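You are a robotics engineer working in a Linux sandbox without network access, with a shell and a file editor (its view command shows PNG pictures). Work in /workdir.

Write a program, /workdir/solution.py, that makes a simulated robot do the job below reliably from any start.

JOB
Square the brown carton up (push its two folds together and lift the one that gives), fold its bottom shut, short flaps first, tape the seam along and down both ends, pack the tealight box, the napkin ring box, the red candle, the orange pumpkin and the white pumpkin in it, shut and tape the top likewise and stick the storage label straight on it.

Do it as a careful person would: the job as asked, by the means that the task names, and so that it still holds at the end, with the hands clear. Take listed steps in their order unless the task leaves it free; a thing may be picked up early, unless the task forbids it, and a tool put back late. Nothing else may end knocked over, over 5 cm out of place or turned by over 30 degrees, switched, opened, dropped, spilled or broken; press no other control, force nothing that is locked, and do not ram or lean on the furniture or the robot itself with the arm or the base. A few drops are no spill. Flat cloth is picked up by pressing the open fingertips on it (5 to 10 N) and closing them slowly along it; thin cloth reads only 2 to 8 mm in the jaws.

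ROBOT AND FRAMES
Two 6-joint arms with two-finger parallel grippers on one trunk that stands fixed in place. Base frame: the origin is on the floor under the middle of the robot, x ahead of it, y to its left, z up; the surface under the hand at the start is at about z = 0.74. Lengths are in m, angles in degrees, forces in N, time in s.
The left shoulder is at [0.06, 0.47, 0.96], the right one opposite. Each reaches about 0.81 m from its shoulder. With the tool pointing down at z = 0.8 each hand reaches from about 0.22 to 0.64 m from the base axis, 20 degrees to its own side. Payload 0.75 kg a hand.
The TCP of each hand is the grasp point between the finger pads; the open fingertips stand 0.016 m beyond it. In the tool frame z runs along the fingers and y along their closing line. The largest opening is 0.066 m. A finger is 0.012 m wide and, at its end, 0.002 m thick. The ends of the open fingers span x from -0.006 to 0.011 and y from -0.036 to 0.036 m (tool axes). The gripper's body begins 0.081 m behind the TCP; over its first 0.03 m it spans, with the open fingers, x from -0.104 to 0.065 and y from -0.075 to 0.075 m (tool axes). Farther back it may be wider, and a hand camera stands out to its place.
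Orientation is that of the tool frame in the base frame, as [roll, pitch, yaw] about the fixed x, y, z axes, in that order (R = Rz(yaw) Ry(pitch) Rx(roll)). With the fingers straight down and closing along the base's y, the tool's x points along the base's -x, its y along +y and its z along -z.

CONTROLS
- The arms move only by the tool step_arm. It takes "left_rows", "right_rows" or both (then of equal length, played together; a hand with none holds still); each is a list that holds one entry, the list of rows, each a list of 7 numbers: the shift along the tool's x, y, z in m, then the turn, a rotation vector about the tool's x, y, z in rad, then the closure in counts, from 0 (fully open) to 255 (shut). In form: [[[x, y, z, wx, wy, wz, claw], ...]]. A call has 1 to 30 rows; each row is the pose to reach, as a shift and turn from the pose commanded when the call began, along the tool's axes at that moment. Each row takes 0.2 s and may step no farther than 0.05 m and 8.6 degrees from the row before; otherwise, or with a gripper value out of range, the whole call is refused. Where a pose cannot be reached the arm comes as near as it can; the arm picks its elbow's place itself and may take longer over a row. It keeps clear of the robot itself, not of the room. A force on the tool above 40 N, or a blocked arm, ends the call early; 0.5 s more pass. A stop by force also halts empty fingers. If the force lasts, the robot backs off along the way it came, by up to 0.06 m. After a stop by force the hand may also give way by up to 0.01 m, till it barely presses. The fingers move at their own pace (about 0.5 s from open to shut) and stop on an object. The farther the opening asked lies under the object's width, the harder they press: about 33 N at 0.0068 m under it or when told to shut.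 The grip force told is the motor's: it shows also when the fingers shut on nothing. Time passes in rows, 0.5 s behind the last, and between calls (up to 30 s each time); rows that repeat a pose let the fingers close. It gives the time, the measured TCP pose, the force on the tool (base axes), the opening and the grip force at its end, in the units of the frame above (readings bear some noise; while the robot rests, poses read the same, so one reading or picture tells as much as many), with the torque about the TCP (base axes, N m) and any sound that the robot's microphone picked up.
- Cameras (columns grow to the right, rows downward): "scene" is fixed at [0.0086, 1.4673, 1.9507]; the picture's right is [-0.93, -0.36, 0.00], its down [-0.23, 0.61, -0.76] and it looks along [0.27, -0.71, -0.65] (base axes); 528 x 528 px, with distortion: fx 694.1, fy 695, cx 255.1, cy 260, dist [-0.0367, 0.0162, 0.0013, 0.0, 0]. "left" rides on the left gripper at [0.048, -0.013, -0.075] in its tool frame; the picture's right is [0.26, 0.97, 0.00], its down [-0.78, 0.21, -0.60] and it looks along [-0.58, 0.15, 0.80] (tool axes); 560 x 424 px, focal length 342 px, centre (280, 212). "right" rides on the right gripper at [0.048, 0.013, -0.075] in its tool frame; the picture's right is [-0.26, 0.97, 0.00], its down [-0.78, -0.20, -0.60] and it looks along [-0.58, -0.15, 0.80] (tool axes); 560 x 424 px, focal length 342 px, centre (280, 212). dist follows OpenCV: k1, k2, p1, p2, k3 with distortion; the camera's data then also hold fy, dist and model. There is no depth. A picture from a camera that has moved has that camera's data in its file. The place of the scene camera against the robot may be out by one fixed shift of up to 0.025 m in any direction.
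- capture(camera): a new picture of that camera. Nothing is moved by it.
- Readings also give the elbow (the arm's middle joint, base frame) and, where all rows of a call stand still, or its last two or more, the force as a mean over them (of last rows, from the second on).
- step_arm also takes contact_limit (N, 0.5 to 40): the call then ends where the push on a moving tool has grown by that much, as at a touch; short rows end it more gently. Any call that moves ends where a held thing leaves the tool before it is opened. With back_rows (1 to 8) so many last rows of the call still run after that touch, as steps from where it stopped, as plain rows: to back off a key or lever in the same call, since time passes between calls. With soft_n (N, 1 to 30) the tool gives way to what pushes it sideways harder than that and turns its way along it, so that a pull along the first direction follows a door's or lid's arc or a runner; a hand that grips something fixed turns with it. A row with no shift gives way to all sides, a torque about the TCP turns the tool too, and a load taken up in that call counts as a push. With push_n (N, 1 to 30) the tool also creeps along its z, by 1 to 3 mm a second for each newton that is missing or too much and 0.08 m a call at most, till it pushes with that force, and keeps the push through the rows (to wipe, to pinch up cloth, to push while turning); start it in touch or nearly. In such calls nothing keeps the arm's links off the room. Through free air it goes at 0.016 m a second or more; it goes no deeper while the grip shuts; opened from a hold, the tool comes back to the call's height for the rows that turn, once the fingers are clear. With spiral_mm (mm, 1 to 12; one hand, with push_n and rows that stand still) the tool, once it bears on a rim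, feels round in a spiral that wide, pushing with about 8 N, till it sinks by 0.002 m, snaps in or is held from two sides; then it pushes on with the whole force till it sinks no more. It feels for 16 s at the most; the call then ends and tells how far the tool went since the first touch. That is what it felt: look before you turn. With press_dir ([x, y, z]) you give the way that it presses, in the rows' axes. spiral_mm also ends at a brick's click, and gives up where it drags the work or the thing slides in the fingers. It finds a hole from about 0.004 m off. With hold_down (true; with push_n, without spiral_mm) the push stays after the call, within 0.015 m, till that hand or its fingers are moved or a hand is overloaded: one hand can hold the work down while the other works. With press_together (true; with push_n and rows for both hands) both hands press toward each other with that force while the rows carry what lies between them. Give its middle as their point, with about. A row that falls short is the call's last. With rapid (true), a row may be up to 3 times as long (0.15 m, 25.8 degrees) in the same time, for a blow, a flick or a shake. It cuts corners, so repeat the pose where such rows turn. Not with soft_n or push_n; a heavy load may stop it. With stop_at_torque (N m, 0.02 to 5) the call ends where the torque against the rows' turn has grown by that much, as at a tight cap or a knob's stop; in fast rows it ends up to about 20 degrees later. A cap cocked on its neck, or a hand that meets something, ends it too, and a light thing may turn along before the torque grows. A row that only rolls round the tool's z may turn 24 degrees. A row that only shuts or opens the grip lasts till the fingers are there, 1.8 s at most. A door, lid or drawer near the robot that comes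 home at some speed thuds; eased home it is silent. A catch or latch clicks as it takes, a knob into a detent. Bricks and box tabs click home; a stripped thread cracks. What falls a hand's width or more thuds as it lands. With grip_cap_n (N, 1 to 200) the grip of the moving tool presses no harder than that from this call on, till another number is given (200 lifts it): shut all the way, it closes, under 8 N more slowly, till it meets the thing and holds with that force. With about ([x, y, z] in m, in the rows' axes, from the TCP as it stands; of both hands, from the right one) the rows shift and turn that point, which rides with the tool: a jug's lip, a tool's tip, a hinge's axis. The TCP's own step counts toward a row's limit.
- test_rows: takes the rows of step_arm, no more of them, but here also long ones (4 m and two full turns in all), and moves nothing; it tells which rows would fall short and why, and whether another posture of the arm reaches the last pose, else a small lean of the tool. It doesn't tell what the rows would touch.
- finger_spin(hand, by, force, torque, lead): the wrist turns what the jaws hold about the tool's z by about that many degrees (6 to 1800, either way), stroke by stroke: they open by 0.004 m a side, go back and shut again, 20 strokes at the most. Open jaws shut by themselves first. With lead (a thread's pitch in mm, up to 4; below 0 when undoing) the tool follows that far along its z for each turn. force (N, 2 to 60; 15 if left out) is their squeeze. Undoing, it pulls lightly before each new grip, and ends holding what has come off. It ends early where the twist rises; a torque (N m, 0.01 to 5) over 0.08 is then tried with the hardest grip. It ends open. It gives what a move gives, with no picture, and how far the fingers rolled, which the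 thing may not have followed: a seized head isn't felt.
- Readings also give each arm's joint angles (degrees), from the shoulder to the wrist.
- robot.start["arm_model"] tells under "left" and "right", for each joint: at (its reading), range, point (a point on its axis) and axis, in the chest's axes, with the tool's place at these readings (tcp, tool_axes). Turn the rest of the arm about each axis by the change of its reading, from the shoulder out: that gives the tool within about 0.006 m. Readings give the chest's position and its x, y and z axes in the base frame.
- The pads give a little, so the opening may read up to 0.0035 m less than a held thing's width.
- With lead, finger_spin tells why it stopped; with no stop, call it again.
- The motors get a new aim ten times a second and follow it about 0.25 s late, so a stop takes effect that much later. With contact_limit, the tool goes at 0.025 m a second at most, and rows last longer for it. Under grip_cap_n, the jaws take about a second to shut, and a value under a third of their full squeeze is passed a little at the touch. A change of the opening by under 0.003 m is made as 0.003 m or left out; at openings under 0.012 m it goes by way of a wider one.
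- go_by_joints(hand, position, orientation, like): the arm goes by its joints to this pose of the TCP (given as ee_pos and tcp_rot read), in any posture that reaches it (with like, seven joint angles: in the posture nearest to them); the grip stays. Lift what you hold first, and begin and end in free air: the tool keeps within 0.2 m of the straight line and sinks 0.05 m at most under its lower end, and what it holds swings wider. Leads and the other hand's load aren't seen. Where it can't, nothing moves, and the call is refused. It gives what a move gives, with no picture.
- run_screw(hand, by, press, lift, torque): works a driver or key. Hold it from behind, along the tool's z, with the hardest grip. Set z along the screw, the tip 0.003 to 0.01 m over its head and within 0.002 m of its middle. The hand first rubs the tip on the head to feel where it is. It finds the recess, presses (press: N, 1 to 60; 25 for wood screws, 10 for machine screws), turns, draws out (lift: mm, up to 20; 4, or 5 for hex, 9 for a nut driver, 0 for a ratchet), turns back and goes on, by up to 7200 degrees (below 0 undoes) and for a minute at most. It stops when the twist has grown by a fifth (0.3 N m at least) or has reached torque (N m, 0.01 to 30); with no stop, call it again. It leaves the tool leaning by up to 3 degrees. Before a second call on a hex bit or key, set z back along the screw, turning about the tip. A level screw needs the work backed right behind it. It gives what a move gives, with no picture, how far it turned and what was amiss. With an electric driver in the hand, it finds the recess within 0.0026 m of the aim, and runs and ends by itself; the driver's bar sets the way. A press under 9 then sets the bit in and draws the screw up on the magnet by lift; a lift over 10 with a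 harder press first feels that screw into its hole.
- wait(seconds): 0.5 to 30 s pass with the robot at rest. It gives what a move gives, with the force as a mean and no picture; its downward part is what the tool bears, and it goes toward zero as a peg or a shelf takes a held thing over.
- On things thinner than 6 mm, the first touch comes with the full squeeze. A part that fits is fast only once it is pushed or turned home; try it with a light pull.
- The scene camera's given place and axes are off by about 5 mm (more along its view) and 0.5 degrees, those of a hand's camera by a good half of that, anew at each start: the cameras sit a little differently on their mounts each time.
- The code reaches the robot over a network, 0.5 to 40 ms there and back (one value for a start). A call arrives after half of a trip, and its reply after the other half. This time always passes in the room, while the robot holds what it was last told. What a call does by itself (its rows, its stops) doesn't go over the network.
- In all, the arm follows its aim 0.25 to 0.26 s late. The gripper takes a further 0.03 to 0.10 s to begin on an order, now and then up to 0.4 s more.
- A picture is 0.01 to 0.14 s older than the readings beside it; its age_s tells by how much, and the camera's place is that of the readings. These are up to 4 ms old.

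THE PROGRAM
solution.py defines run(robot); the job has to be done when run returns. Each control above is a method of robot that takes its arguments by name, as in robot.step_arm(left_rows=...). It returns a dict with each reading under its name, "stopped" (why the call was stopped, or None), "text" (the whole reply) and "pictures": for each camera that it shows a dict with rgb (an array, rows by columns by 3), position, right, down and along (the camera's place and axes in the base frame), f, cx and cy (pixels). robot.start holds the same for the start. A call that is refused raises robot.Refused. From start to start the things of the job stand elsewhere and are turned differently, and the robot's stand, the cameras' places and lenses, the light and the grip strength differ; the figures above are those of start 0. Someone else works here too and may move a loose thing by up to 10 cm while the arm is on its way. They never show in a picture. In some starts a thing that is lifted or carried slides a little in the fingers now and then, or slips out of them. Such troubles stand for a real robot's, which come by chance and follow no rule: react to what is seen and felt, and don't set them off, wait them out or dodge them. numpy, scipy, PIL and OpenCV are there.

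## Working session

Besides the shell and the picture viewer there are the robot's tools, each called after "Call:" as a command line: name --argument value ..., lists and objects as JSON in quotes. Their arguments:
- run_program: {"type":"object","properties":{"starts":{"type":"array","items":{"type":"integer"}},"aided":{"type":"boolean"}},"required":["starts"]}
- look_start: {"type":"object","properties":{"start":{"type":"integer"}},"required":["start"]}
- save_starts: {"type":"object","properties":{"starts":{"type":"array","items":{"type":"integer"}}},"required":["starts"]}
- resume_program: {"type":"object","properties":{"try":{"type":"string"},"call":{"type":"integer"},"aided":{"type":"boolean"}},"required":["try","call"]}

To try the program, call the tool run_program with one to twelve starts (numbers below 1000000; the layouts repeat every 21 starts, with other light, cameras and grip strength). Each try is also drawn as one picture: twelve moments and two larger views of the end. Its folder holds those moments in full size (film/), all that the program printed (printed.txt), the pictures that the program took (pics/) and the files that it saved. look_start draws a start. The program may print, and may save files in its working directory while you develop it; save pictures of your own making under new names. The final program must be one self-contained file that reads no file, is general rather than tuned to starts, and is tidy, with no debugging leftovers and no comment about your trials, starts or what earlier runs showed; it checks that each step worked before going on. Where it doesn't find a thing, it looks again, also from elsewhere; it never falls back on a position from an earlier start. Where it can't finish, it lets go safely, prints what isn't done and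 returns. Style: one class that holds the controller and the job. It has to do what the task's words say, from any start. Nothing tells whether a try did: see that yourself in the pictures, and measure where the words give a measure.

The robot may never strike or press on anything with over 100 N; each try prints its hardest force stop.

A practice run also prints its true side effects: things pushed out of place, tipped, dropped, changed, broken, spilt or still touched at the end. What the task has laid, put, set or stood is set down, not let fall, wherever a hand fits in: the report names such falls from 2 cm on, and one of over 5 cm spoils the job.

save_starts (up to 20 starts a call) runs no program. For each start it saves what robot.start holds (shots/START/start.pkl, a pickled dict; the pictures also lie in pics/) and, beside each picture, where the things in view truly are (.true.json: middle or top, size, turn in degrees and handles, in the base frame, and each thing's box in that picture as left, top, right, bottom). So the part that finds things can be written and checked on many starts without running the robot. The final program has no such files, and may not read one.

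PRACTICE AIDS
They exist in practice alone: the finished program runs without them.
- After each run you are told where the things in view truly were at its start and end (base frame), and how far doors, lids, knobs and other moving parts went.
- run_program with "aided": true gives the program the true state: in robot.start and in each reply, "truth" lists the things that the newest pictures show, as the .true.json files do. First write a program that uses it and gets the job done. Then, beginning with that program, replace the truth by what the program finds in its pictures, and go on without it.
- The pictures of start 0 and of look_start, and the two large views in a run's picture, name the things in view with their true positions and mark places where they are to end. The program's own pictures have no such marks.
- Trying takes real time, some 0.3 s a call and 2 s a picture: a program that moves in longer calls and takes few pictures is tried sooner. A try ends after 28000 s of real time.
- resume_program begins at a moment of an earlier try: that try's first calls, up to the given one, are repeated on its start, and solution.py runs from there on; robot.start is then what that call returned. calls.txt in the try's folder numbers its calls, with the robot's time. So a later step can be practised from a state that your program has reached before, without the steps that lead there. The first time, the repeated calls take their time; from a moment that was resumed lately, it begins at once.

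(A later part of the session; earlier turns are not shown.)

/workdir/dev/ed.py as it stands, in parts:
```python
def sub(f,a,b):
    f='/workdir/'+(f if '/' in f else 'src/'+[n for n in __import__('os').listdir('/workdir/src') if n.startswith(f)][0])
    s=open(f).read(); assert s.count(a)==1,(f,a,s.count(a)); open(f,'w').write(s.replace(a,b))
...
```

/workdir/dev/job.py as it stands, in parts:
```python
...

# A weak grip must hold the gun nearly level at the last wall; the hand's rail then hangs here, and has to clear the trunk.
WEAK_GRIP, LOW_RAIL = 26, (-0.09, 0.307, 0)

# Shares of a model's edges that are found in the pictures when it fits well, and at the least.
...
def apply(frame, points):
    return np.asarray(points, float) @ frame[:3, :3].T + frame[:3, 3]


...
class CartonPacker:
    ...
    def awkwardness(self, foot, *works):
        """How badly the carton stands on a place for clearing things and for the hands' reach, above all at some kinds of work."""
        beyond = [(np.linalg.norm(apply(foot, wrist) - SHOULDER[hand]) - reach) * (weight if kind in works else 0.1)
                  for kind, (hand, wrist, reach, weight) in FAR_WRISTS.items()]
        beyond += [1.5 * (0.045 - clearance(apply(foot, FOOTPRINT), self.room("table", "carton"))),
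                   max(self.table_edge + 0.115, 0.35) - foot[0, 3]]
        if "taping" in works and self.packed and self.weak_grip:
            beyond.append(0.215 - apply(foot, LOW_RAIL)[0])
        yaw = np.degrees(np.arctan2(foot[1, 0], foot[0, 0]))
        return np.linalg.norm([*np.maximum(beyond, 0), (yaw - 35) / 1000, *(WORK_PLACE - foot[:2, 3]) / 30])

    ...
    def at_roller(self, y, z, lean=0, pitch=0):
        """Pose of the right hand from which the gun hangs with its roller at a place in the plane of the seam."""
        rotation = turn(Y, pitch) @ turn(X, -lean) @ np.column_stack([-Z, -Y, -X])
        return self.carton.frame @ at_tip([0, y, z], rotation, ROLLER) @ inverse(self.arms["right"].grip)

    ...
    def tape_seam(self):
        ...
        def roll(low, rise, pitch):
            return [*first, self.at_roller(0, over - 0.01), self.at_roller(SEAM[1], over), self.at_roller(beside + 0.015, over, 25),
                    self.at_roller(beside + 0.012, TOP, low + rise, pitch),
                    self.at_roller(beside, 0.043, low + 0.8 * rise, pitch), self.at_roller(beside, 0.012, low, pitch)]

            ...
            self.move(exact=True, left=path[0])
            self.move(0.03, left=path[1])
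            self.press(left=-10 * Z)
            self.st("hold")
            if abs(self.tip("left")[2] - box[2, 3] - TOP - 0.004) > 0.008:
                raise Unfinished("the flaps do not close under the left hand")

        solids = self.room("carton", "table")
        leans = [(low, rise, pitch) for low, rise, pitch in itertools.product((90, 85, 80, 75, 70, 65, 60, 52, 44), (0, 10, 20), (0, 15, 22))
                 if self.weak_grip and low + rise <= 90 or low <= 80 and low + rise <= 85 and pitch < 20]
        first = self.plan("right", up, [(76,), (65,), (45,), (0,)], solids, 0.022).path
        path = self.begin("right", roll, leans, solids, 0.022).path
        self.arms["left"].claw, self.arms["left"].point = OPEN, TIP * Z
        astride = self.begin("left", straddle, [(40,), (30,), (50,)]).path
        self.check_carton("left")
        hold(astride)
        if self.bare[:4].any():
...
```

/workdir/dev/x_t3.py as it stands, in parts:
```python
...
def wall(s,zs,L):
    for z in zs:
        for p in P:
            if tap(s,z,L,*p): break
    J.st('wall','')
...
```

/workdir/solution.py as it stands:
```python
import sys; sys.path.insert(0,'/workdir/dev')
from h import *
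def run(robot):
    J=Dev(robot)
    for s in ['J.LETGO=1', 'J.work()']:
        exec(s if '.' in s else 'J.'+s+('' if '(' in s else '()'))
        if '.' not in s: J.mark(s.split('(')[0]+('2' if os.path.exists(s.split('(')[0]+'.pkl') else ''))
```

```bash
cd /workdir; cat dev/h.py; cat dev/go.py dev/sum.sh dev/lg.sh; ls runs | tail -15; df -h . | tail -1
```

```text
import sys, os, pickle, time
sys.path.insert(0,'/workdir/dev')
from job import *
np.set_printoptions(precision=4,suppress=True,linewidth=200)
DRY=[]
class Proxy:
    def __init__(s,r): s.r=r; s.n=0; s.start=r.start; s.Refused=r.Refused; s.T={}; s.fresh=set(); s.up(r.start)
    def up(s,x):
        s.fresh=set()
        for t in x.get('truth',[]) or []:
            n=t['name'].replace('brown carton ',''); s.T[n]=t; s.fresh.add(n)
    def __getattr__(s,k):
        f=getattr(s.r,k)
        def g(**a):
            x=f(**a); s.n+=1; s.up(x)
            extra=[l for l in x['text'].split('\n') if not l.startswith(('time:','left_','right_','chest','taken','stops so far','stopped in','heard: rip')) and 'joints allow' not in l]
            if x.get('stopped') or extra: [print(f'[{s.n}] !! {k}',x.get('stopped'),extra,file=f,flush=True) for f in (open('log.txt','a'),)]
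            return x
        return g
class Dev(CartonPacker):
    def __init__(self,robot,state=None):
        if state is None: super().__init__(Proxy(robot))
        else:
            d=pickle.load(open(state if state[0]=='/' else '/workdir/runs/'+state+'.pkl','rb')); n=d.pop('_n'); T=d.pop('_T')
            self.__dict__.update(d); self.robot=Proxy(robot); self.robot.n=n; self.robot.T={**T,**self.robot.T}; self.heard=''
            fresh=CartonPacker(robot) if 'left_joint angles' in robot.start else None
            for h in HANDS:
                for k,v in fresh.arms[h].__dict__.items(): self.arms[h].__dict__.setdefault(k,v)
            for k,v in fresh.__dict__.items(): self.__dict__.setdefault(k,v)
            if 'time' in robot.start: print('resumed',n,self.reply['time'],robot.start['time'])
        os.makedirs('v',exist_ok=True)
    def say(self,*a): print(f'[{self.robot.n} {self.reply["time"]:.0f}s]',*[round(float(x),4) if isinstance(x,(float,np.floating)) else x for x in a],flush=True,file=open('log.txt','a'))
    def note(self,reply):
        super().note(reply)
        with open('log.pk','ab') as f: pickle.dump({h:(self.robot.n,reply['time'],a.sent,a.read,a.goal,a.push,np.array(reply[h+'_force']),np.array(reply[h+'_moment']),a.width) for h,a in self.arms.items()},f)
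        return reply
    def mark(self,name):
        self.note(self.robot.wait(seconds=0.5))
        d={k:v for k,v in self.__dict__.items() if k!='robot'}; d['_n']=self.robot.n; d['_T']=self.robot.T
        pickle.dump(d,open(name+'.pkl','wb')); self.say('MARK',name)
    def look(self,hand,tag=''):
        v=super().look(hand); v.truth={k:self.robot.T[k] for k in self.robot.fresh}; v.tools={h:self.tool(h) for h in HANDS}; v.n=self.robot.n
        pickle.dump(v,open(f'v/{self.robot.n:04d}_{hand}{tag}.pkl','wb')); cv2.imwrite(f'v/{self.robot.n:04d}_{hand}{tag}.jpg',v.rgb[...,::-1])
        return v
    def report_carton(self,c,q,views):
        T=self.robot.T; e=''
        if 'left wall' in T and 'right wall' in T:
            B=true_box(self,0); e='err %s y%.1f'%(((c.frame-B)[:3,3]*1e3).round(),(np.degrees(np.arctan2(-c.frame[0,1],c.frame[1,1])-np.arctan2(B[1,0],B[0,0]))+90)%180-90)
        self.say('carton q%.2f'%q,e,'skew %.1f'%c.skew,c.upper.round()); self.st('',''); pickle.dump((self.carton,c,[v.n for v in views]),open(f'v/{self.robot.n:04d}.fit','wb'))
        for v in views: cv2.imwrite(f'v/{v.n:04d}_fit.jpg',draw(v,carton_solids(c)))
    def report_thing(self,name,frame,match,q):
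        t=self.robot.T.get({GUN:'red tape gun',LABEL:'storage label'}.get(name,name)); e=''
        if t: e=((frame[:3,3]-np.array(t['handles'][0] if name==GUN else t['centre']))*1e3).round(),'y%.0f'%((np.degrees(np.arctan2(frame[1,0],frame[0,0]))-t['yaw']+45)%90-45)
        self.say('see',name,'m%.2f q%.2f'%(match,q),*e)
    def report_gun(self,frame=None,q=0,views=(),tag=''):
        arm=self.arms['right']; G=self.tool('right')@arm.grip; g=self.robot.T.get('red tape gun'); B=self.carton.frame
        if frame is not None:
            D=inverse(G)@frame; self.say('gun fit q%.2f'%q,(D[:3,3]*1e3).round(),np.degrees(rotvec(D[:3,:3])).round(1)); G=frame
            for v in views:
                im=np.ascontiguousarray(v.rgb[...,::-1]); im[~v.clear]//=2
                for _,p in SHAPES[GUN]+[(0,lathe([(.012,-.025),(.012,.025)],ROLLER[:2]))]: cv2.polylines(im,[cv2.convexHull(project(v,apply(G,p))[0].round().astype(np.int32))],True,(255,255,0))
                cv2.imwrite(f'v/{v.n:04d}_fit.jpg',im)
        e=''
        if g:
            hd=np.array(g['handles'][0]); d=G[:3,:3].T@(np.array(g['centre'])-hd); T=self.robot.T
            sw=np.cross(unit([.0934,.017,0]),unit(d)); ro=hd+G[:3,:3]@cv2.Rodrigues(sw)[0]@[.2345,-.035,0]
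            e='true',(apply(inverse(true_box(self,0)),ro)*1e3).round().astype(int),'sw',np.degrees(sw[1:]).round().astype(int)
        self.say(tag,(apply(inverse(B)@G,ROLLER)*1e3).round().astype(int),*e,'w%.1f F%d q2 %.1f'%(arm.width*1e3,np.linalg.norm(arm.force),np.degrees(arm.asked-arm.read)[1]),self.heard.replace('heard: ',''))
    def report_dangle(self):
        g=self.robot.T.get('red tape gun'); arm=self.arms['right']; hd=np.array(g['handles'][0]); d=np.array(g['centre'])-hd
        self.say('dangle','' if 'red tape gun' in self.robot.fresh else 'old',((hd-self.tip('right'))*1e3).round().astype(int),'slope %.0f hd %.0f foot %.3f'%(np.degrees(np.arcsin(-unit(d)[2])),np.degrees(np.arctan2(d[1],d[0])),g['foot_top_z'][0]),'e',((self.tool('right')-self.goal('right'))[:3,3]*1e3).round().astype(int),'w%.1f'%(arm.width*1e3),arm.force.round())
    def report_label(self,tag,q=0,frame=None,views=()):
        if not views: self.snap()
        t=self.robot.T.get('storage label'); arm=self.arms['right']; e=''
        if t:
            F=self.tool('right')@arm.grip if arm.holds and tag!='laid' else self.carton.frame@pose(.058*Z,turn(Z,90))
            e=(apply(inverse(F),t['centre'])*1e3).round(),'tilt',t['tilt'],'y%.0f'%((t['yaw']-np.degrees(np.arctan2(F[1,1],F[0,1]))+45)%90-45)
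        if frame is not None: D=inverse(F)@frame if t else frame; e=(*e,'fit',(D[:3,3]*1e3).round(),np.degrees(rotvec(D[:3,:3])).round(1))
        for v in views:
            im=np.ascontiguousarray(v.rgb[...,::-1]); cv2.polylines(im,[cv2.convexHull(project(v,apply(frame,SHAPES[LABEL][0][1]))[0].round().astype(np.int32))],True,(255,0,0)); cv2.imwrite(f'v/{v.n:04d}_fit.jpg',im)
        self.say('label',tag,'q%.2f'%q,*e)
    def attempt(self,step,*d):
        self.stepname=step.__name__+''.join('_'+x.split()[0] for x in d[:1] if x not in HANDS)
        while os.path.exists(self.stepname+'.pkl'): self.stepname+='2'
        self.say('STEP',self.stepname)
        if step.__name__=='let_go' and not getattr(self,'LETGO',0): return
        ok=super().attempt(step,*d)
        if ok: self.done=getattr(self,'done',0)+1; self.mark(self.stepname)
        return ok
    def complain(self,t):
        import traceback
        self.nt=getattr(self,'nt',0)+1; self.say('TROUBLE',self.nt,self.stepname,str(t)[:130],'@',' '.join(f'{f.name}:{f.lineno}' for f in traceback.extract_tb(t.__traceback__)[1:]))
        self.snap('_trouble'); self.mark(f'trouble{self.nt}')
    def go_on(self,most=99):
        """work() without the steps already done"""
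        A,k=self.attempt,[0]; d0=getattr(self,'done',0)
        def att(*a):
            k[0]+=1
            return True if k[0]<=d0 or k[0]>d0+most else A(*a)
        type(self).attempt,old=(lambda s,*a:att(*a)),type(self).attempt
        self.work()
    def plan(self,hand,path_of,options=((),),*a,**k): return super().plan(hand,path_of,getattr(self,'FORCE',{}).get(path_of.__name__,options),*a,**k)
    def snap(self,tag=''):
        p=self.robot.capture(camera='scene')['pictures']['scene']; cv2.imwrite(f'v/{self.robot.n:04d}_scene{tag}.jpg',p['rgb'][...,::-1])
    def st(self,tag='',hands='lr'):
        T=self.robot.T; F=self.robot.fresh
        a=' '.join(''.join(w[0] for w in n.split())+f'={T[n]["now"]:.1f}' for n in sorted(F) if 'now' in T[n] and abs(T[n]['now'])>0.6 and not('bottom' in n and abs(T[n]['now']-90)<.6) and n!='back wall' and not(n=='left wall' and 'right wall' in F))
        c=T['brown carton'] if 'brown carton' in F else None
        self.say(tag,a,'C(%d %d %d y%d t%d)'%(*np.round(np.array(c['centre'])*1e3),c['yaw'],c['tilt']) if c else '',*['|%s e%d,%d,%d F%.1f,%.1f,%.0f w%.1f'%(h[0],*np.round((self.tool(h)-self.goal(h))[:3,3]*1e3),*self.felt(h),self.arms[h].width*1e3) for h in HANDS if h[0] in hands])

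def readlog(run):
    out=[]
    with open(f'/workdir/runs/{run}/log.pk','rb') as f:
        while True:
            try: out.append(pickle.load(f))
            except EOFError: return out
def true_box(J,off=(-0.001,0.005,0)):
    T=J.robot.T; l,r=np.array(T['left wall']['centre']),np.array(T['right wall']['centre']); d=l-r
    return pose((l+r)/2+off,turn(Z,np.degrees(np.arctan2(-d[0],d[1]))))

def draw(v,solids):
    im=np.ascontiguousarray(v.rgb[...,::-1]); im[~v.clear]//=2
    P=np.vstack([apply(f,corners(-h,h)) for f,h in solids]); l,t=along_lines(P,np.vstack([BLOCK_EDGES+k for k in range(0,len(P),8)]),.006)
    S=P[l[:,0]]*(1-t)+P[l[:,1]]*t
    for c,r in project(v,S[~hidden(v.frame[:3,3],S,solids)])[0].round().astype(int):
        if 0<=c<560 and 0<=r<424: im[r,c]=(255,255,0)
    return im

def trace(J,chunk=3,stop=None):
    """split every move into short calls and log the carton after each"""
    P=CartonPacker.play
    def play(s,tracks,pushes=None,*a,**k):
        n=max(map(len,tracks.values()))
        if pushes or n>16: P(s,tracks,pushes,*a,**k); s.st('t')
        else:
            for i in range(0,n,chunk): P(s,{h:t[min(i,len(t)-1):i+chunk] for h,t in tracks.items()},None,*a,**k); s.st('t')
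        if stop and stop(s): raise SystemExit
    Dev.play=play
"""go.py STATE step step ...  -> writes solution.py"""
import sys,build; build.write(); u=build.undefined(); any(u) and print("UNDEFINED",u[0],"unused",u[1])
st=sys.argv[1]; steps=sys.argv[2:]
open('/workdir/solution.py','w').write(f'''import sys; sys.path.insert(0,'/workdir/dev')
from h import *
def run(robot):
    J=Dev(robot{'' if st=='-' else ','+repr(st)})
    for s in {steps!r}:
        exec(s if '.' in s else 'J.'+s+('' if '(' in s else '()'))
        if '.' not in s: J.mark(s.split('(')[0]+('2' if os.path.exists(s.split('(')[0]+'.pkl') else ''))
''')
#!/bin/bash
# sum.sh RUN : troubles and last step per start
for d in $(ls -dv /workdir/runs/$1_start*); do echo "== $(basename $d): $(grep -h STEP $d/log.txt | tail -1) $(tail -1 $d/printed.txt | cut -c1-40)"; grep -h TROUBLE $d/log.txt | sed 's/a move fell short: stopped in //; s/; the commanded pose is now the measured one//; s/ (the readings.*@/ @/; s/TROUBLE //' | cut -c1-${W:-190} | head -${N:-5}; done
#!/bin/bash
cut -c1-150 /workdir/runs/$1/log.txt | sed 's/  */ /g; s/\[ /[/g; s/ [0-9]*s\]/]/; s/ F[0-9]* q2 [-.0-9]*//; s/true/t/'
095_start20
095_start7
095_start9
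096_start15
097_start15
098_start0
098_start1
098_start16
098_start18
098_start2
098_start3
098_start4
098_start5
098_start6
098_start8
/dev/vda        252G  8.1G   74G  10% /
```

```bash
cd /workdir/dev; cat ed.py; python - <<'E'
from ed import *
sub('40','''        if "taping" in works and self.packed and self.weak_grip:
            beyond.append(0.215 - apply(foot, LOW_RAIL)[0])
''','')
sub('00','''# A weak grip must hold the gun nearly level at the last wall; the hand's rail then hangs here, and has to clear the trunk.
WEAK_GRIP, LOW_RAIL = 26, (-0.09, 0.307, 0)
''','''# A grip of fewer newtons must hold the gun nearly level at the last wall.
WEAK_GRIP = 26
''')
sub('50','(0, 10, 20), (0, 15, 22))','(0, 10, 20), (0, 15, 22, 30))')
E
grep -h "MARK fold_long_flaps2\|plan right roll\|work place" ../runs/098_start4/log.txt ../runs/098_start6/log.txt; sh lg.sh 098_start6 | sed -n '/STEP seal2/,/STEP lay_label/p' | head -90
```

```text
def sub(f,a,b):
    f='/workdir/'+(f if '/' in f else 'src/'+[n for n in __import__('os').listdir('/workdir/src') if n.startswith(f)][0])
    s=open(f).read(); assert s.count(a)==1,(f,a,s.count(a)); open(f,'w').write(s.replace(a,b))
def between(f,a,b,new):
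    """replace from the start of a up to (not including) b; b None = end"""
    f='/workdir/'+(f if '/' in f else 'src/'+[n for n in __import__('os').listdir('/workdir/src') if n.startswith(f)][0])
    s=open(f).read(); assert s.count(a)==1,(f,a,s.count(a)); i=s.index(a); j=s.index(b,i+1) if b else len(s); open(f,'w').write(s[:i]+new+s[j:])
[102 150s] work place 0.365 -0.055 35.0 0.0017 ft
[129 199s] work place 0.365 -0.055 35.0 0.0017 ft
[196 317s] work place 0.365 -0.055 35.0 0.0017 t
[220 367s] plan right roll [80, 0, 0] 44
[350 568s] work place 0.365 -0.055 35.0 0.0017 t
[377 620s] plan right roll [80, 0, 0] 45
[472 777s] work place 0.37 -0.045 35.0 0.0014 f
[472 777s] work place 0.365 -0.04 38.0 0.0031 pft
[494 821s] work place 0.365 -0.04 38.0 0.0031 pft
[518 855s] work place 0.365 -0.04 36.0 0.0016 p
[549 901s] work place 0.365 -0.04 36.0 0.0016 p
[575 951s] work place 0.365 -0.04 36.0 0.0016 p
[600 992s] work place 0.365 -0.04 36.0 0.0016 p
[625 1034s] work place 0.365 -0.04 36.0 0.0016 p
[657 1080s] work place 0.365 -0.055 35.0 0.0017 ft
[725 1200s] MARK fold_long_flaps2
[725 1200s] work place 0.365 -0.055 35.0 0.0017 t
[753 1254s] plan right roll [80, 15, 15] 16
[892 1456s] work place 0.365 -0.055 35.0 0.0017 t
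[921 1511s] plan right roll [80, 15, 15] 16
[1038 1688s] work place 0.37 -0.045 35.0 0.0014 f
[99 152s] work place 0.38 -0.055 35.0 0.0024 ft
[120 199s] work place 0.38 -0.055 35.0 0.0024 ft
[184 312s] work place 0.38 -0.055 35.0 0.0024 t
[209 364s] plan right roll [80, 0, 0] 39
[326 552s] work place 0.385 -0.04 36.0 0.0017 f
[326 552s] work place 0.38 -0.035 38.0 0.0054 pft
[347 596s] work place 0.38 -0.035 38.0 0.0054 pft
[364 626s] work place 0.385 -0.025 36.0 0.0025 p
[386 665s] work place 0.385 -0.025 36.0 0.0025 p
[448 763s] work place 0.385 -0.025 36.0 0.0025 p
[477 812s] work place 0.385 -0.025 36.0 0.0025 p
[502 857s] work place 0.385 -0.025 36.0 0.0025 p
[536 909s] work place 0.38 -0.055 35.0 0.0024 ft
[600 1031s] MARK fold_long_flaps2
[600 1031s] work place 0.38 -0.055 35.0 0.0024 t
[625 1083s] plan right roll [80, 15, 15] 18
[755 1286s] work place 0.38 -0.055 35.0 0.0024 t
[791 1350s] plan right roll [80, 15, 15] 15
[906 1530s] work place 0.385 -0.04 36.0 0.0017 f
[941 1580s] work place 0.385 -0.04 36.0 0.0017 f
[965 1631s] work place 0.385 -0.04 36.0 0.0017 f
[991 1674s] work place 0.385 -0.04 36.0 0.0017 f
[600] STEP seal2
[600] work place 0.38 -0.055 35.0 0.0024 t
[600] gain taping 0.0005
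[603] see tape gun m1.64 q0.70 [-10. -4. 3.] y-0
[603] plan right take [60, 0, 3] 19
[605] see tape gun m0.00 q0.51 [-8. -3. 3.] y-1
[610] grasp tape gun 0.022 22.1
[610] plan right lift [68, 0, 3] 34
[611] [-80 -416 117] t [-79 -408 117] sw [1 0] w21.8 ripsnap
[619] gun fit q0.55 [-3. -1. -2.] [1.7 0.2 -0.6]
[619] [4 -183 264] t [7 -188 265] sw [2 1] w21.8 ripsnap
[625] carton q0.61 err [1. -2. -0.] y-0.1 skew 2.4 [54. 89. 55. 89.]
[625] btf=53.3 ftf=52.9 ltf=88.9 lw=87.8 rtf=88.9 C(448 19 797 y-52 t90)
[625] plan right up [45] 34
[625] plan right roll [80, 15, 15] 18
[627] plan left straddle [30] 50
[629] check ('left',) q0.57 [2. -2. -2.]
[634] hold btf=90.1 ftf=90.1 ltf=89.9 lw=87.8 rtf=89.9 |l e-1,1,-1 F-2.3,3.4,14 w66.1 |r e-1,0,-2 F2.6,1.9,-0 w21.8
[637] 2.0 [0 -131 15] t [3 -135 12] sw [1 1] w21.8 
[638] 2.5 [-1 -131 15] t [4 -135 11] sw [1 1] w21.8 
[639] 3.0 [0 -130 16] t [5 -135 11] sw [1 2] w21.8 
[640] 3.5 [0 -129 16] t [2 -135 8] sw [1 2] w22.0 rip
[643] 2.0 [-2 -129 31] t [2 -135 24] sw [1 2] w22.0 
[644] 2.5 [-1 -129 31] t [2 -135 24] sw [1 2] w22.0 
[645] 3.0 [-1 -129 31] t [2 -136 23] sw [1 3] w22.0 
[646] 3.5 [-1 -129 32] t [2 -136 23] sw [1 3] w22.0 
[647] 4.0 [-1 -129 31] t [3 -135 23] sw [1 3] w22.0 rip
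[650] 2.0 [-2 -129 52] t [1 -136 43] sw [1 3] w22.0 
[651] 2.5 [-2 -129 51] t [0 -135 43] sw [1 3] w22.0 
[652] 3.0 [-2 -129 52] t [1 -135 42] sw [1 3] w22.0 rip
[656] set [0 -100 72] t [0 -105 69] sw [0 1] w21.8 rip
[672] rips [-100. -100. -88. -69. -51. -28. -11.]
[673] plan left bear [0.06, 0.05, 30, 50] 21
[678] hold btf=90.3 ftf=90.3 ltf=90.0 lw=87.7 rtf=90.0 |l e1,-2,1 F2.8,-3.4,16 w30.1 |r e0,2,-1 F6.2,6.6,-4 w21.8
[698] 0.4 [-1 105 69] t [2 100 69] sw [1 0] w21.8 
[699] 0.4 [-1 110 70] t [3 107 69] sw [1 0] w21.8 rip
[699] rips [-10. 16. 31. 50. 70. 92. 110.]
[703] 2.0 [-5 137 41] t [3 137 39] sw [2 -1] w22.0 rip
[706] 2.0 [-4 137 8] t [3 138 5] sw [2 -1] w22.1 
[707] 2.5 [-3 133 7] t [3 137 -2] sw [2 -4] w22.7 
[708] 3.0 [-1 129 8] t [3 137 -7] sw [2 -6] w23.2 
[711] off btf=90.2 ftf=90.3 ltf=90.0 lw=87.7 rtf=90.0 
[712] tuck 87.9456 56.7179 33.1118 64 11.0188
[713] !! step_arm None ['heard: snap']
[714] [-330 -364 258] t [-326 -373 248] sw [1 -6] w23.0 snap
[714] plan right lay [68, 0, 5] 28
[717] [-77 -419 -22] t [-82 -428 -12] sw [-5 1] w21.8 snap
[724] see tape gun m1.56 q0.72 [-8. -2. 2.] y-0
[724] see tape gun m1.21 q0.38 [37. 7. -6.] y1
[724] see tape gun m0.84 q0.21 [4. -4. -17.] y7
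[724] see tape gun m0.85 q0.18 [2. -9. -0.] y6
[724] gun back (np.float64(0.008128548254669016), np.float64(0.1404480604330144))
[730] carton q0.49 err [-0. -1. -1.] y0.2 skew 2.2 [90. 90. 86. 90.]
[730] btf=90.2 ftf=90.3 ltf=90.0 rtf=90.0 rw=87.7 C(448 19 797 y-52 t90)
[736] tape . . . 72 66 69 69 71 72 71 72 70 73 73 70 . . .
[736] tape . . . 58 58 52 48 45 36 27 21 16 13 9 9 . . .
[736] tape . . . . . 55 59 60 60 63 65 68 68 69 73 77 3 8
[736] tape 35 31 42 -1 -3 -3 0 2 8 12 15 16 20 23 27 . . .
[742] tape . . . 72 66 69 69 71 72 71 72 70 73 73 70 . . .
[742] tape . . . 58 58 52 48 45 36 27 21 16 13 9 9 . . .
[742] tape . . . . . 55 59 60 60 63 65 68 68 69 73 77 3 8
[742] tape 35 31 42 -1 -3 -3 0 2 8 12 15 16 20 23 27 . . .
[742] tape . . . . . 54 57 63 61 66 67 68 67 69 71 79 -2 0
[742] tape 33 31 47 52 46 41 38 37 33 28 25 25 25 24 28 . . .
[742] TROUBLE 1 seal2 the tape does not cover the seam and both ends @ seal:2293 check_tape:1938
[744] MARK trouble1
[755] carton q0.47 err [1. -1. -1.] y-0.1 skew 2.5 [90. 90. 86. 90.]
[755] btf=90.2 ftf=90.3 ltf=90.0 rtf=90.0 rw=87.7 C(448 19 797 y-52 t90)
[755] work place 0.38 -0.055 35.0 0.0024 t
[755] gain taping 0.0005
[758] see tape gun m1.61 q0.74 [-9. -4. 3.] y0
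[758] plan right take [60, 0, 3] 19
[763] see tape gun m0.00 q0.52 [-5. -2. 3.] y-0
[770] grasp tape gun 0.022 22.2
[770] plan right lift [68, 0, 3] 37
[771] [-86 -420 121] t [-86 -410 119] sw [2 0] w21.8 snap
[779] gun fit q0.55 [-5. -1. -4.] [1.5 -0. -0.4]
[779] [3 -186 268] t [6 -189 267] sw [2 0] w21.8 snap
[791] carton q0.46 err [1. -2. -1.] y0.0 skew 2.2 [90. 90. 86. 90.]
[791] btf=90.2 ftf=90.3 ltf=90.0 rtf=90.0 rw=87.7 C(448 19 797 y-52 t90)
[791] plan right up [45] 33
[791] plan right roll [80, 15, 15] 15
[793] plan left straddle [30] 50
[795] check ('left',) q0.37 [-1. 2. -0.]
[798] hold btf=90.2 ftf=90.3 rtf=90.0 rw=87.7 C(448 19 797 y-52 t90) |l e-1,1,0 F-3.3,5.3,18 w66.1 |r e0,1,-2 F3.7,2.7,-1 w21.8
[804] set [3 -102 72] t [7 -106 70] sw [1 0] w21.8 rip
[820] rips [-103. -100. -85. -71. -51. -28. -10.]
[821] plan left bear [0.06, 0.05, 30, 50] 21
[825] hold btf=90.3 ftf=90.3 rtf=90.0 rw=87.7 C(448 19 797 y-52 t90) |l e1,-2,2 F1.6,-1.8,14 w30.1 |r e0,3,-1 F11.7,13.3,-10 w21.8
[845] 0.5 [1 103 70] t [5 101 70] sw [1 0] w21.8 
```

```bash
cd /workdir/dev; python - <<'E'
from ed import *
sub('50','self.at_roller(beside, 0.012, low, pitch)]','self.at_roller(beside, 0.016, low, pitch)]')
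E
python go.py 098_start6/fold_long_flaps2 'import job; job.TRIES=1' 'J.go_on(1)'
```

```text
(no output)
```

Call:
resume_program --try "098_start6" --call 600 --aided true

```text
start 6: the program ran to its end; ended at 1268 s after 146 calls; force stops 0; side effects: none; picture: runs/099_start6/film.png
truly, at the start (base frame, m): brown carton middle [0.419, 0.028, 0.742], turned -88.0 degrees; tealight box middle [0.494, 0.504, 0.758], turned -179.0 degrees; brown carton inside top [0.369, 0.026, 0.828], turned -88.0 degrees; napkin ring box middle [0.692, 0.147, 0.76], turned -78.0 degrees; red candle middle [0.472, 0.336, 0.761], turned -9.0 degrees; orange pumpkin middle [0.325, 0.465, 0.762], turned -76.0 degrees; white pumpkin middle [0.338, 0.261, 0.762], turned 51.0 degrees; storage label middle [0.675, -0.34, 0.815], turned -90.0 degrees; brown carton front bottom flap middle [0.32, 0.024, 0.742], turned to 0.0 degrees (shut 90.0, open 0.0); brown carton left bottom flap middle [0.322, 0.059, 0.749], turned to 0.0 degrees (shut 90.0, open 0.0); brown carton back bottom flap middle [0.326, -0.146, 0.752], turned to 0.0 degrees (shut 90.0, open 0.0); brown carton left wall middle [0.417, 0.063, 0.749], turned to 2.0 degrees (shut 90.0, open 0.0); brown carton right bottom flap middle [0.332, -0.18, 0.745], turned to -0.0 degrees (shut 90.0, open 0.0); brown carton back wall middle [0.425, -0.142, 0.752], turned to 178.0 degrees (shut 90.0, open 0.0); brown carton right wall middle [0.426, -0.177, 0.745], turned to 2.0 degrees (shut 90.0, open 0.0); brown carton left top flap middle [0.512, 0.067, 0.749], turned to 0.0 degrees (shut 90.0, open 0.0)
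truly, at the end (base frame, m): brown carton middle [0.448, 0.019, 0.797], turned -52.0 degrees; storage label middle [0.675, -0.34, 0.815], turned -90.0 degrees; brown carton right top flap middle [0.428, -0.099, 0.849], turned to 90.0 degrees (shut 90.0, open 0.0); brown carton left wall middle [0.306, 0.06, 0.797], turned to 87.8 degrees (shut 90.0, open 0.0); brown carton left top flap middle [0.334, 0.027, 0.849], turned to 90.0 degrees (shut 90.0, open 0.0); brown carton right wall middle [0.456, -0.133, 0.797], turned to 87.8 degrees (shut 90.0, open 0.0); red tape gun middle [0.424, -0.359, 0.769], turned 11.0 degrees; brown carton back top flap middle [0.349, -0.066, 0.853], turned to 90.2 degrees (shut 90.0, open 0.0); brown carton back wall middle [0.315, -0.092, 0.797], turned to 92.2 degrees (shut 90.0, open 0.0); brown carton front top flap middle [0.414, -0.007, 0.853], turned to 90.3 degrees (shut 90.0, open 0.0); label feeder middle [0.701, -0.34, 0.777], turned -90.0 degrees
truly, parts that move: brown carton front bottom flap turns from 90 (shut) to 0 (open) degrees: 0 at the start, -0.1 to 90.3 on the way, 90 at the end; brown carton left bottom flap turns from 90 (shut) to 0 (open) degrees: 0 at the start, 0 to 125.7 on the way, 89.7 at the end; brown carton back bottom flap turns from 90 (shut) to 0 (open) degrees: 0 at the start, -0.6 to 90.3 on the way, 90 at the end; brown carton left wall turns from 90 (shut) to 0 (open) degrees: 2 at the start, 2 to 133.5 on the way, 87.8 at the end; brown carton right bottom flap turns from 90 (shut) to 0 (open) degrees: -0 at the start, -0 to 128 on the way, 89.7 at the end; brown carton back wall turns from 90 (shut) to 0 (open) degrees: 178 at the start, 46.5 to 178 on the way, 92.2 at the end; brown carton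 right wall turns from 90 (shut) to 0 (open) degrees: 2 at the start, 2 to 133.5 on the way, 87.8 at the end; brown carton left top flap turns from 90 (shut) to 0 (open) degrees: 0 at the start, 0 to 130.9 on the way, 90 at the end
resumed 600 1030.7 1030.7
Not done: tape the top and put the gun back; lay the label on; press the label on; bring the hands clear.
```

```bash
cd /workdir/dev; sh lg.sh 099_start6 | grep -v "see tape\|carton q" | cut -c1-110 | tail -45
```

```text
[630] check ('left',) q0.58 [1. -1. -1.]
[635] hold btf=90.0 ftf=90.0 ltf=89.8 lw=87.8 rtf=89.8 C(448 19 797 y-52 t90) |l e0,2,-1 F-2.7,3.9,16 w66.1 |r
[639] 2.0 [0 -131 16] t [5 -135 11] sw [1 2] w21.8 rip
[642] 2.0 [-1 -131 31] t [3 -135 23] sw [1 2] w21.8 
[643] 2.5 [-1 -130 31] t [3 -135 23] sw [1 2] w21.8 
[644] 3.0 [-1 -130 31] t [4 -136 23] sw [1 2] w21.8 
[645] 3.5 [-1 -130 30] t [2 -135 22] sw [1 3] w21.8 rip
[648] 2.0 [0 -129 52] t [4 -135 44] sw [1 2] w21.8 
[649] 2.5 [-1 -129 52] t [1 -135 44] sw [0 3] w21.8 
[650] 3.0 [-1 -129 51] t [0 -135 43] sw [0 3] w21.8 rip
[654] set [2 -100 72] t [2 -108 70] sw [0 2] w21.8 rip
[670] rips [-101. -100. -90. -65. -45. -28. -10.]
[671] plan left bear [0.06, 0.05, 30, 50] 16
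[676] hold btf=90.3 ftf=90.3 ltf=90.0 lw=87.8 rtf=90.0 C(448 19 797 y-52 t90) |l e-1,-1,1 F1.0,-1.1,14 w30.1 |
[696] 0.5 [1 102 69] t [4 97 70] sw [1 1] w21.8 
[697] 0.6 [0 109 69] t [4 104 70] sw [1 1] w21.8 
[698] 0.7 [0 112 70] t [4 107 70] sw [0 1] w21.8 rip
[698] rips [-10. 16. 30. 57. 74. 94. 112.]
[702] 2.0 [-6 136 39] t [4 137 34] sw [3 -1] w22.1 
[703] 2.5 [-4 132 40] t [6 137 29] sw [4 -3] w22.7 
[704] 3.0 [1 124 41] t [8 137 19] sw [4 -8] w23.6 
[707] 2.0 [2 122 17] t [9 138 -7] sw [5 -9] w23.6 
[708] 2.5 [2 122 17] t [9 137 -6] sw [4 -8] w23.6 
[709] 3.0 [1 120 17] t [7 138 -8] sw [4 -9] w23.8 
[710] 3.5 [1 118 17] t [8 137 -10] sw [5 -10] w23.9 
[713] off btf=90.2 ftf=90.3 ltf=90.0 lw=87.8 rtf=90.0 C(448 19 797 y-52 t90)
[714] tuck 86.6582 54.1888 56.6582 64 10.994
[715] !! step_arm None ['heard: snap']
[716] [-258 -267 255] t [-236 -284 235] sw [5 -11] w23.9 snap
[716] plan right lay [68, 0, 5] 28
[719] [-75 -417 -18] t [-82 -408 -42] sw [5 -8] w23.4 snap
[726] gun back (np.float64(0.0034517500909777435), np.float64(0.2046427459430457))
[732] btf=90.2 ftf=90.3 ltf=90.0 rtf=90.0 rw=87.8 C(448 19 797 y-52 t90)
[738] tape . . . 67 66 66 69 70 66 69 69 70 72 72 72 . . .
[738] tape . . . 59 56 54 51 43 37 29 20 16 12 9 10 . . .
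[738] tape . . . . . 55 58 59 61 62 72 65 66 69 72 2 4 12
[738] tape 27 39 42 -2 -4 -3 0 2 8 11 15 17 21 23 26 . . .
[744] tape . . . 67 66 66 69 70 66 69 69 70 72 72 72 . . .
[744] tape . . . 59 56 54 51 43 37 29 20 16 12 9 10 . . .
[744] tape . . . . . 55 58 59 61 62 72 65 66 69 72 2 4 12
[744] tape 27 39 42 -2 -4 -3 0 2 8 11 15 17 21 23 26 . . .
[744] tape . . . . 52 55 59 58 60 64 64 67 67 70 69 2 -1 0
[744] tape 34 36 45 52 49 43 38 36 35 28 28 25 24 26 28 . . .
[744] TROUBLE 1 seal the tape does not cover the seam and both ends @ seal:2331 check_tape:1957
[746] MARK trouble1
```

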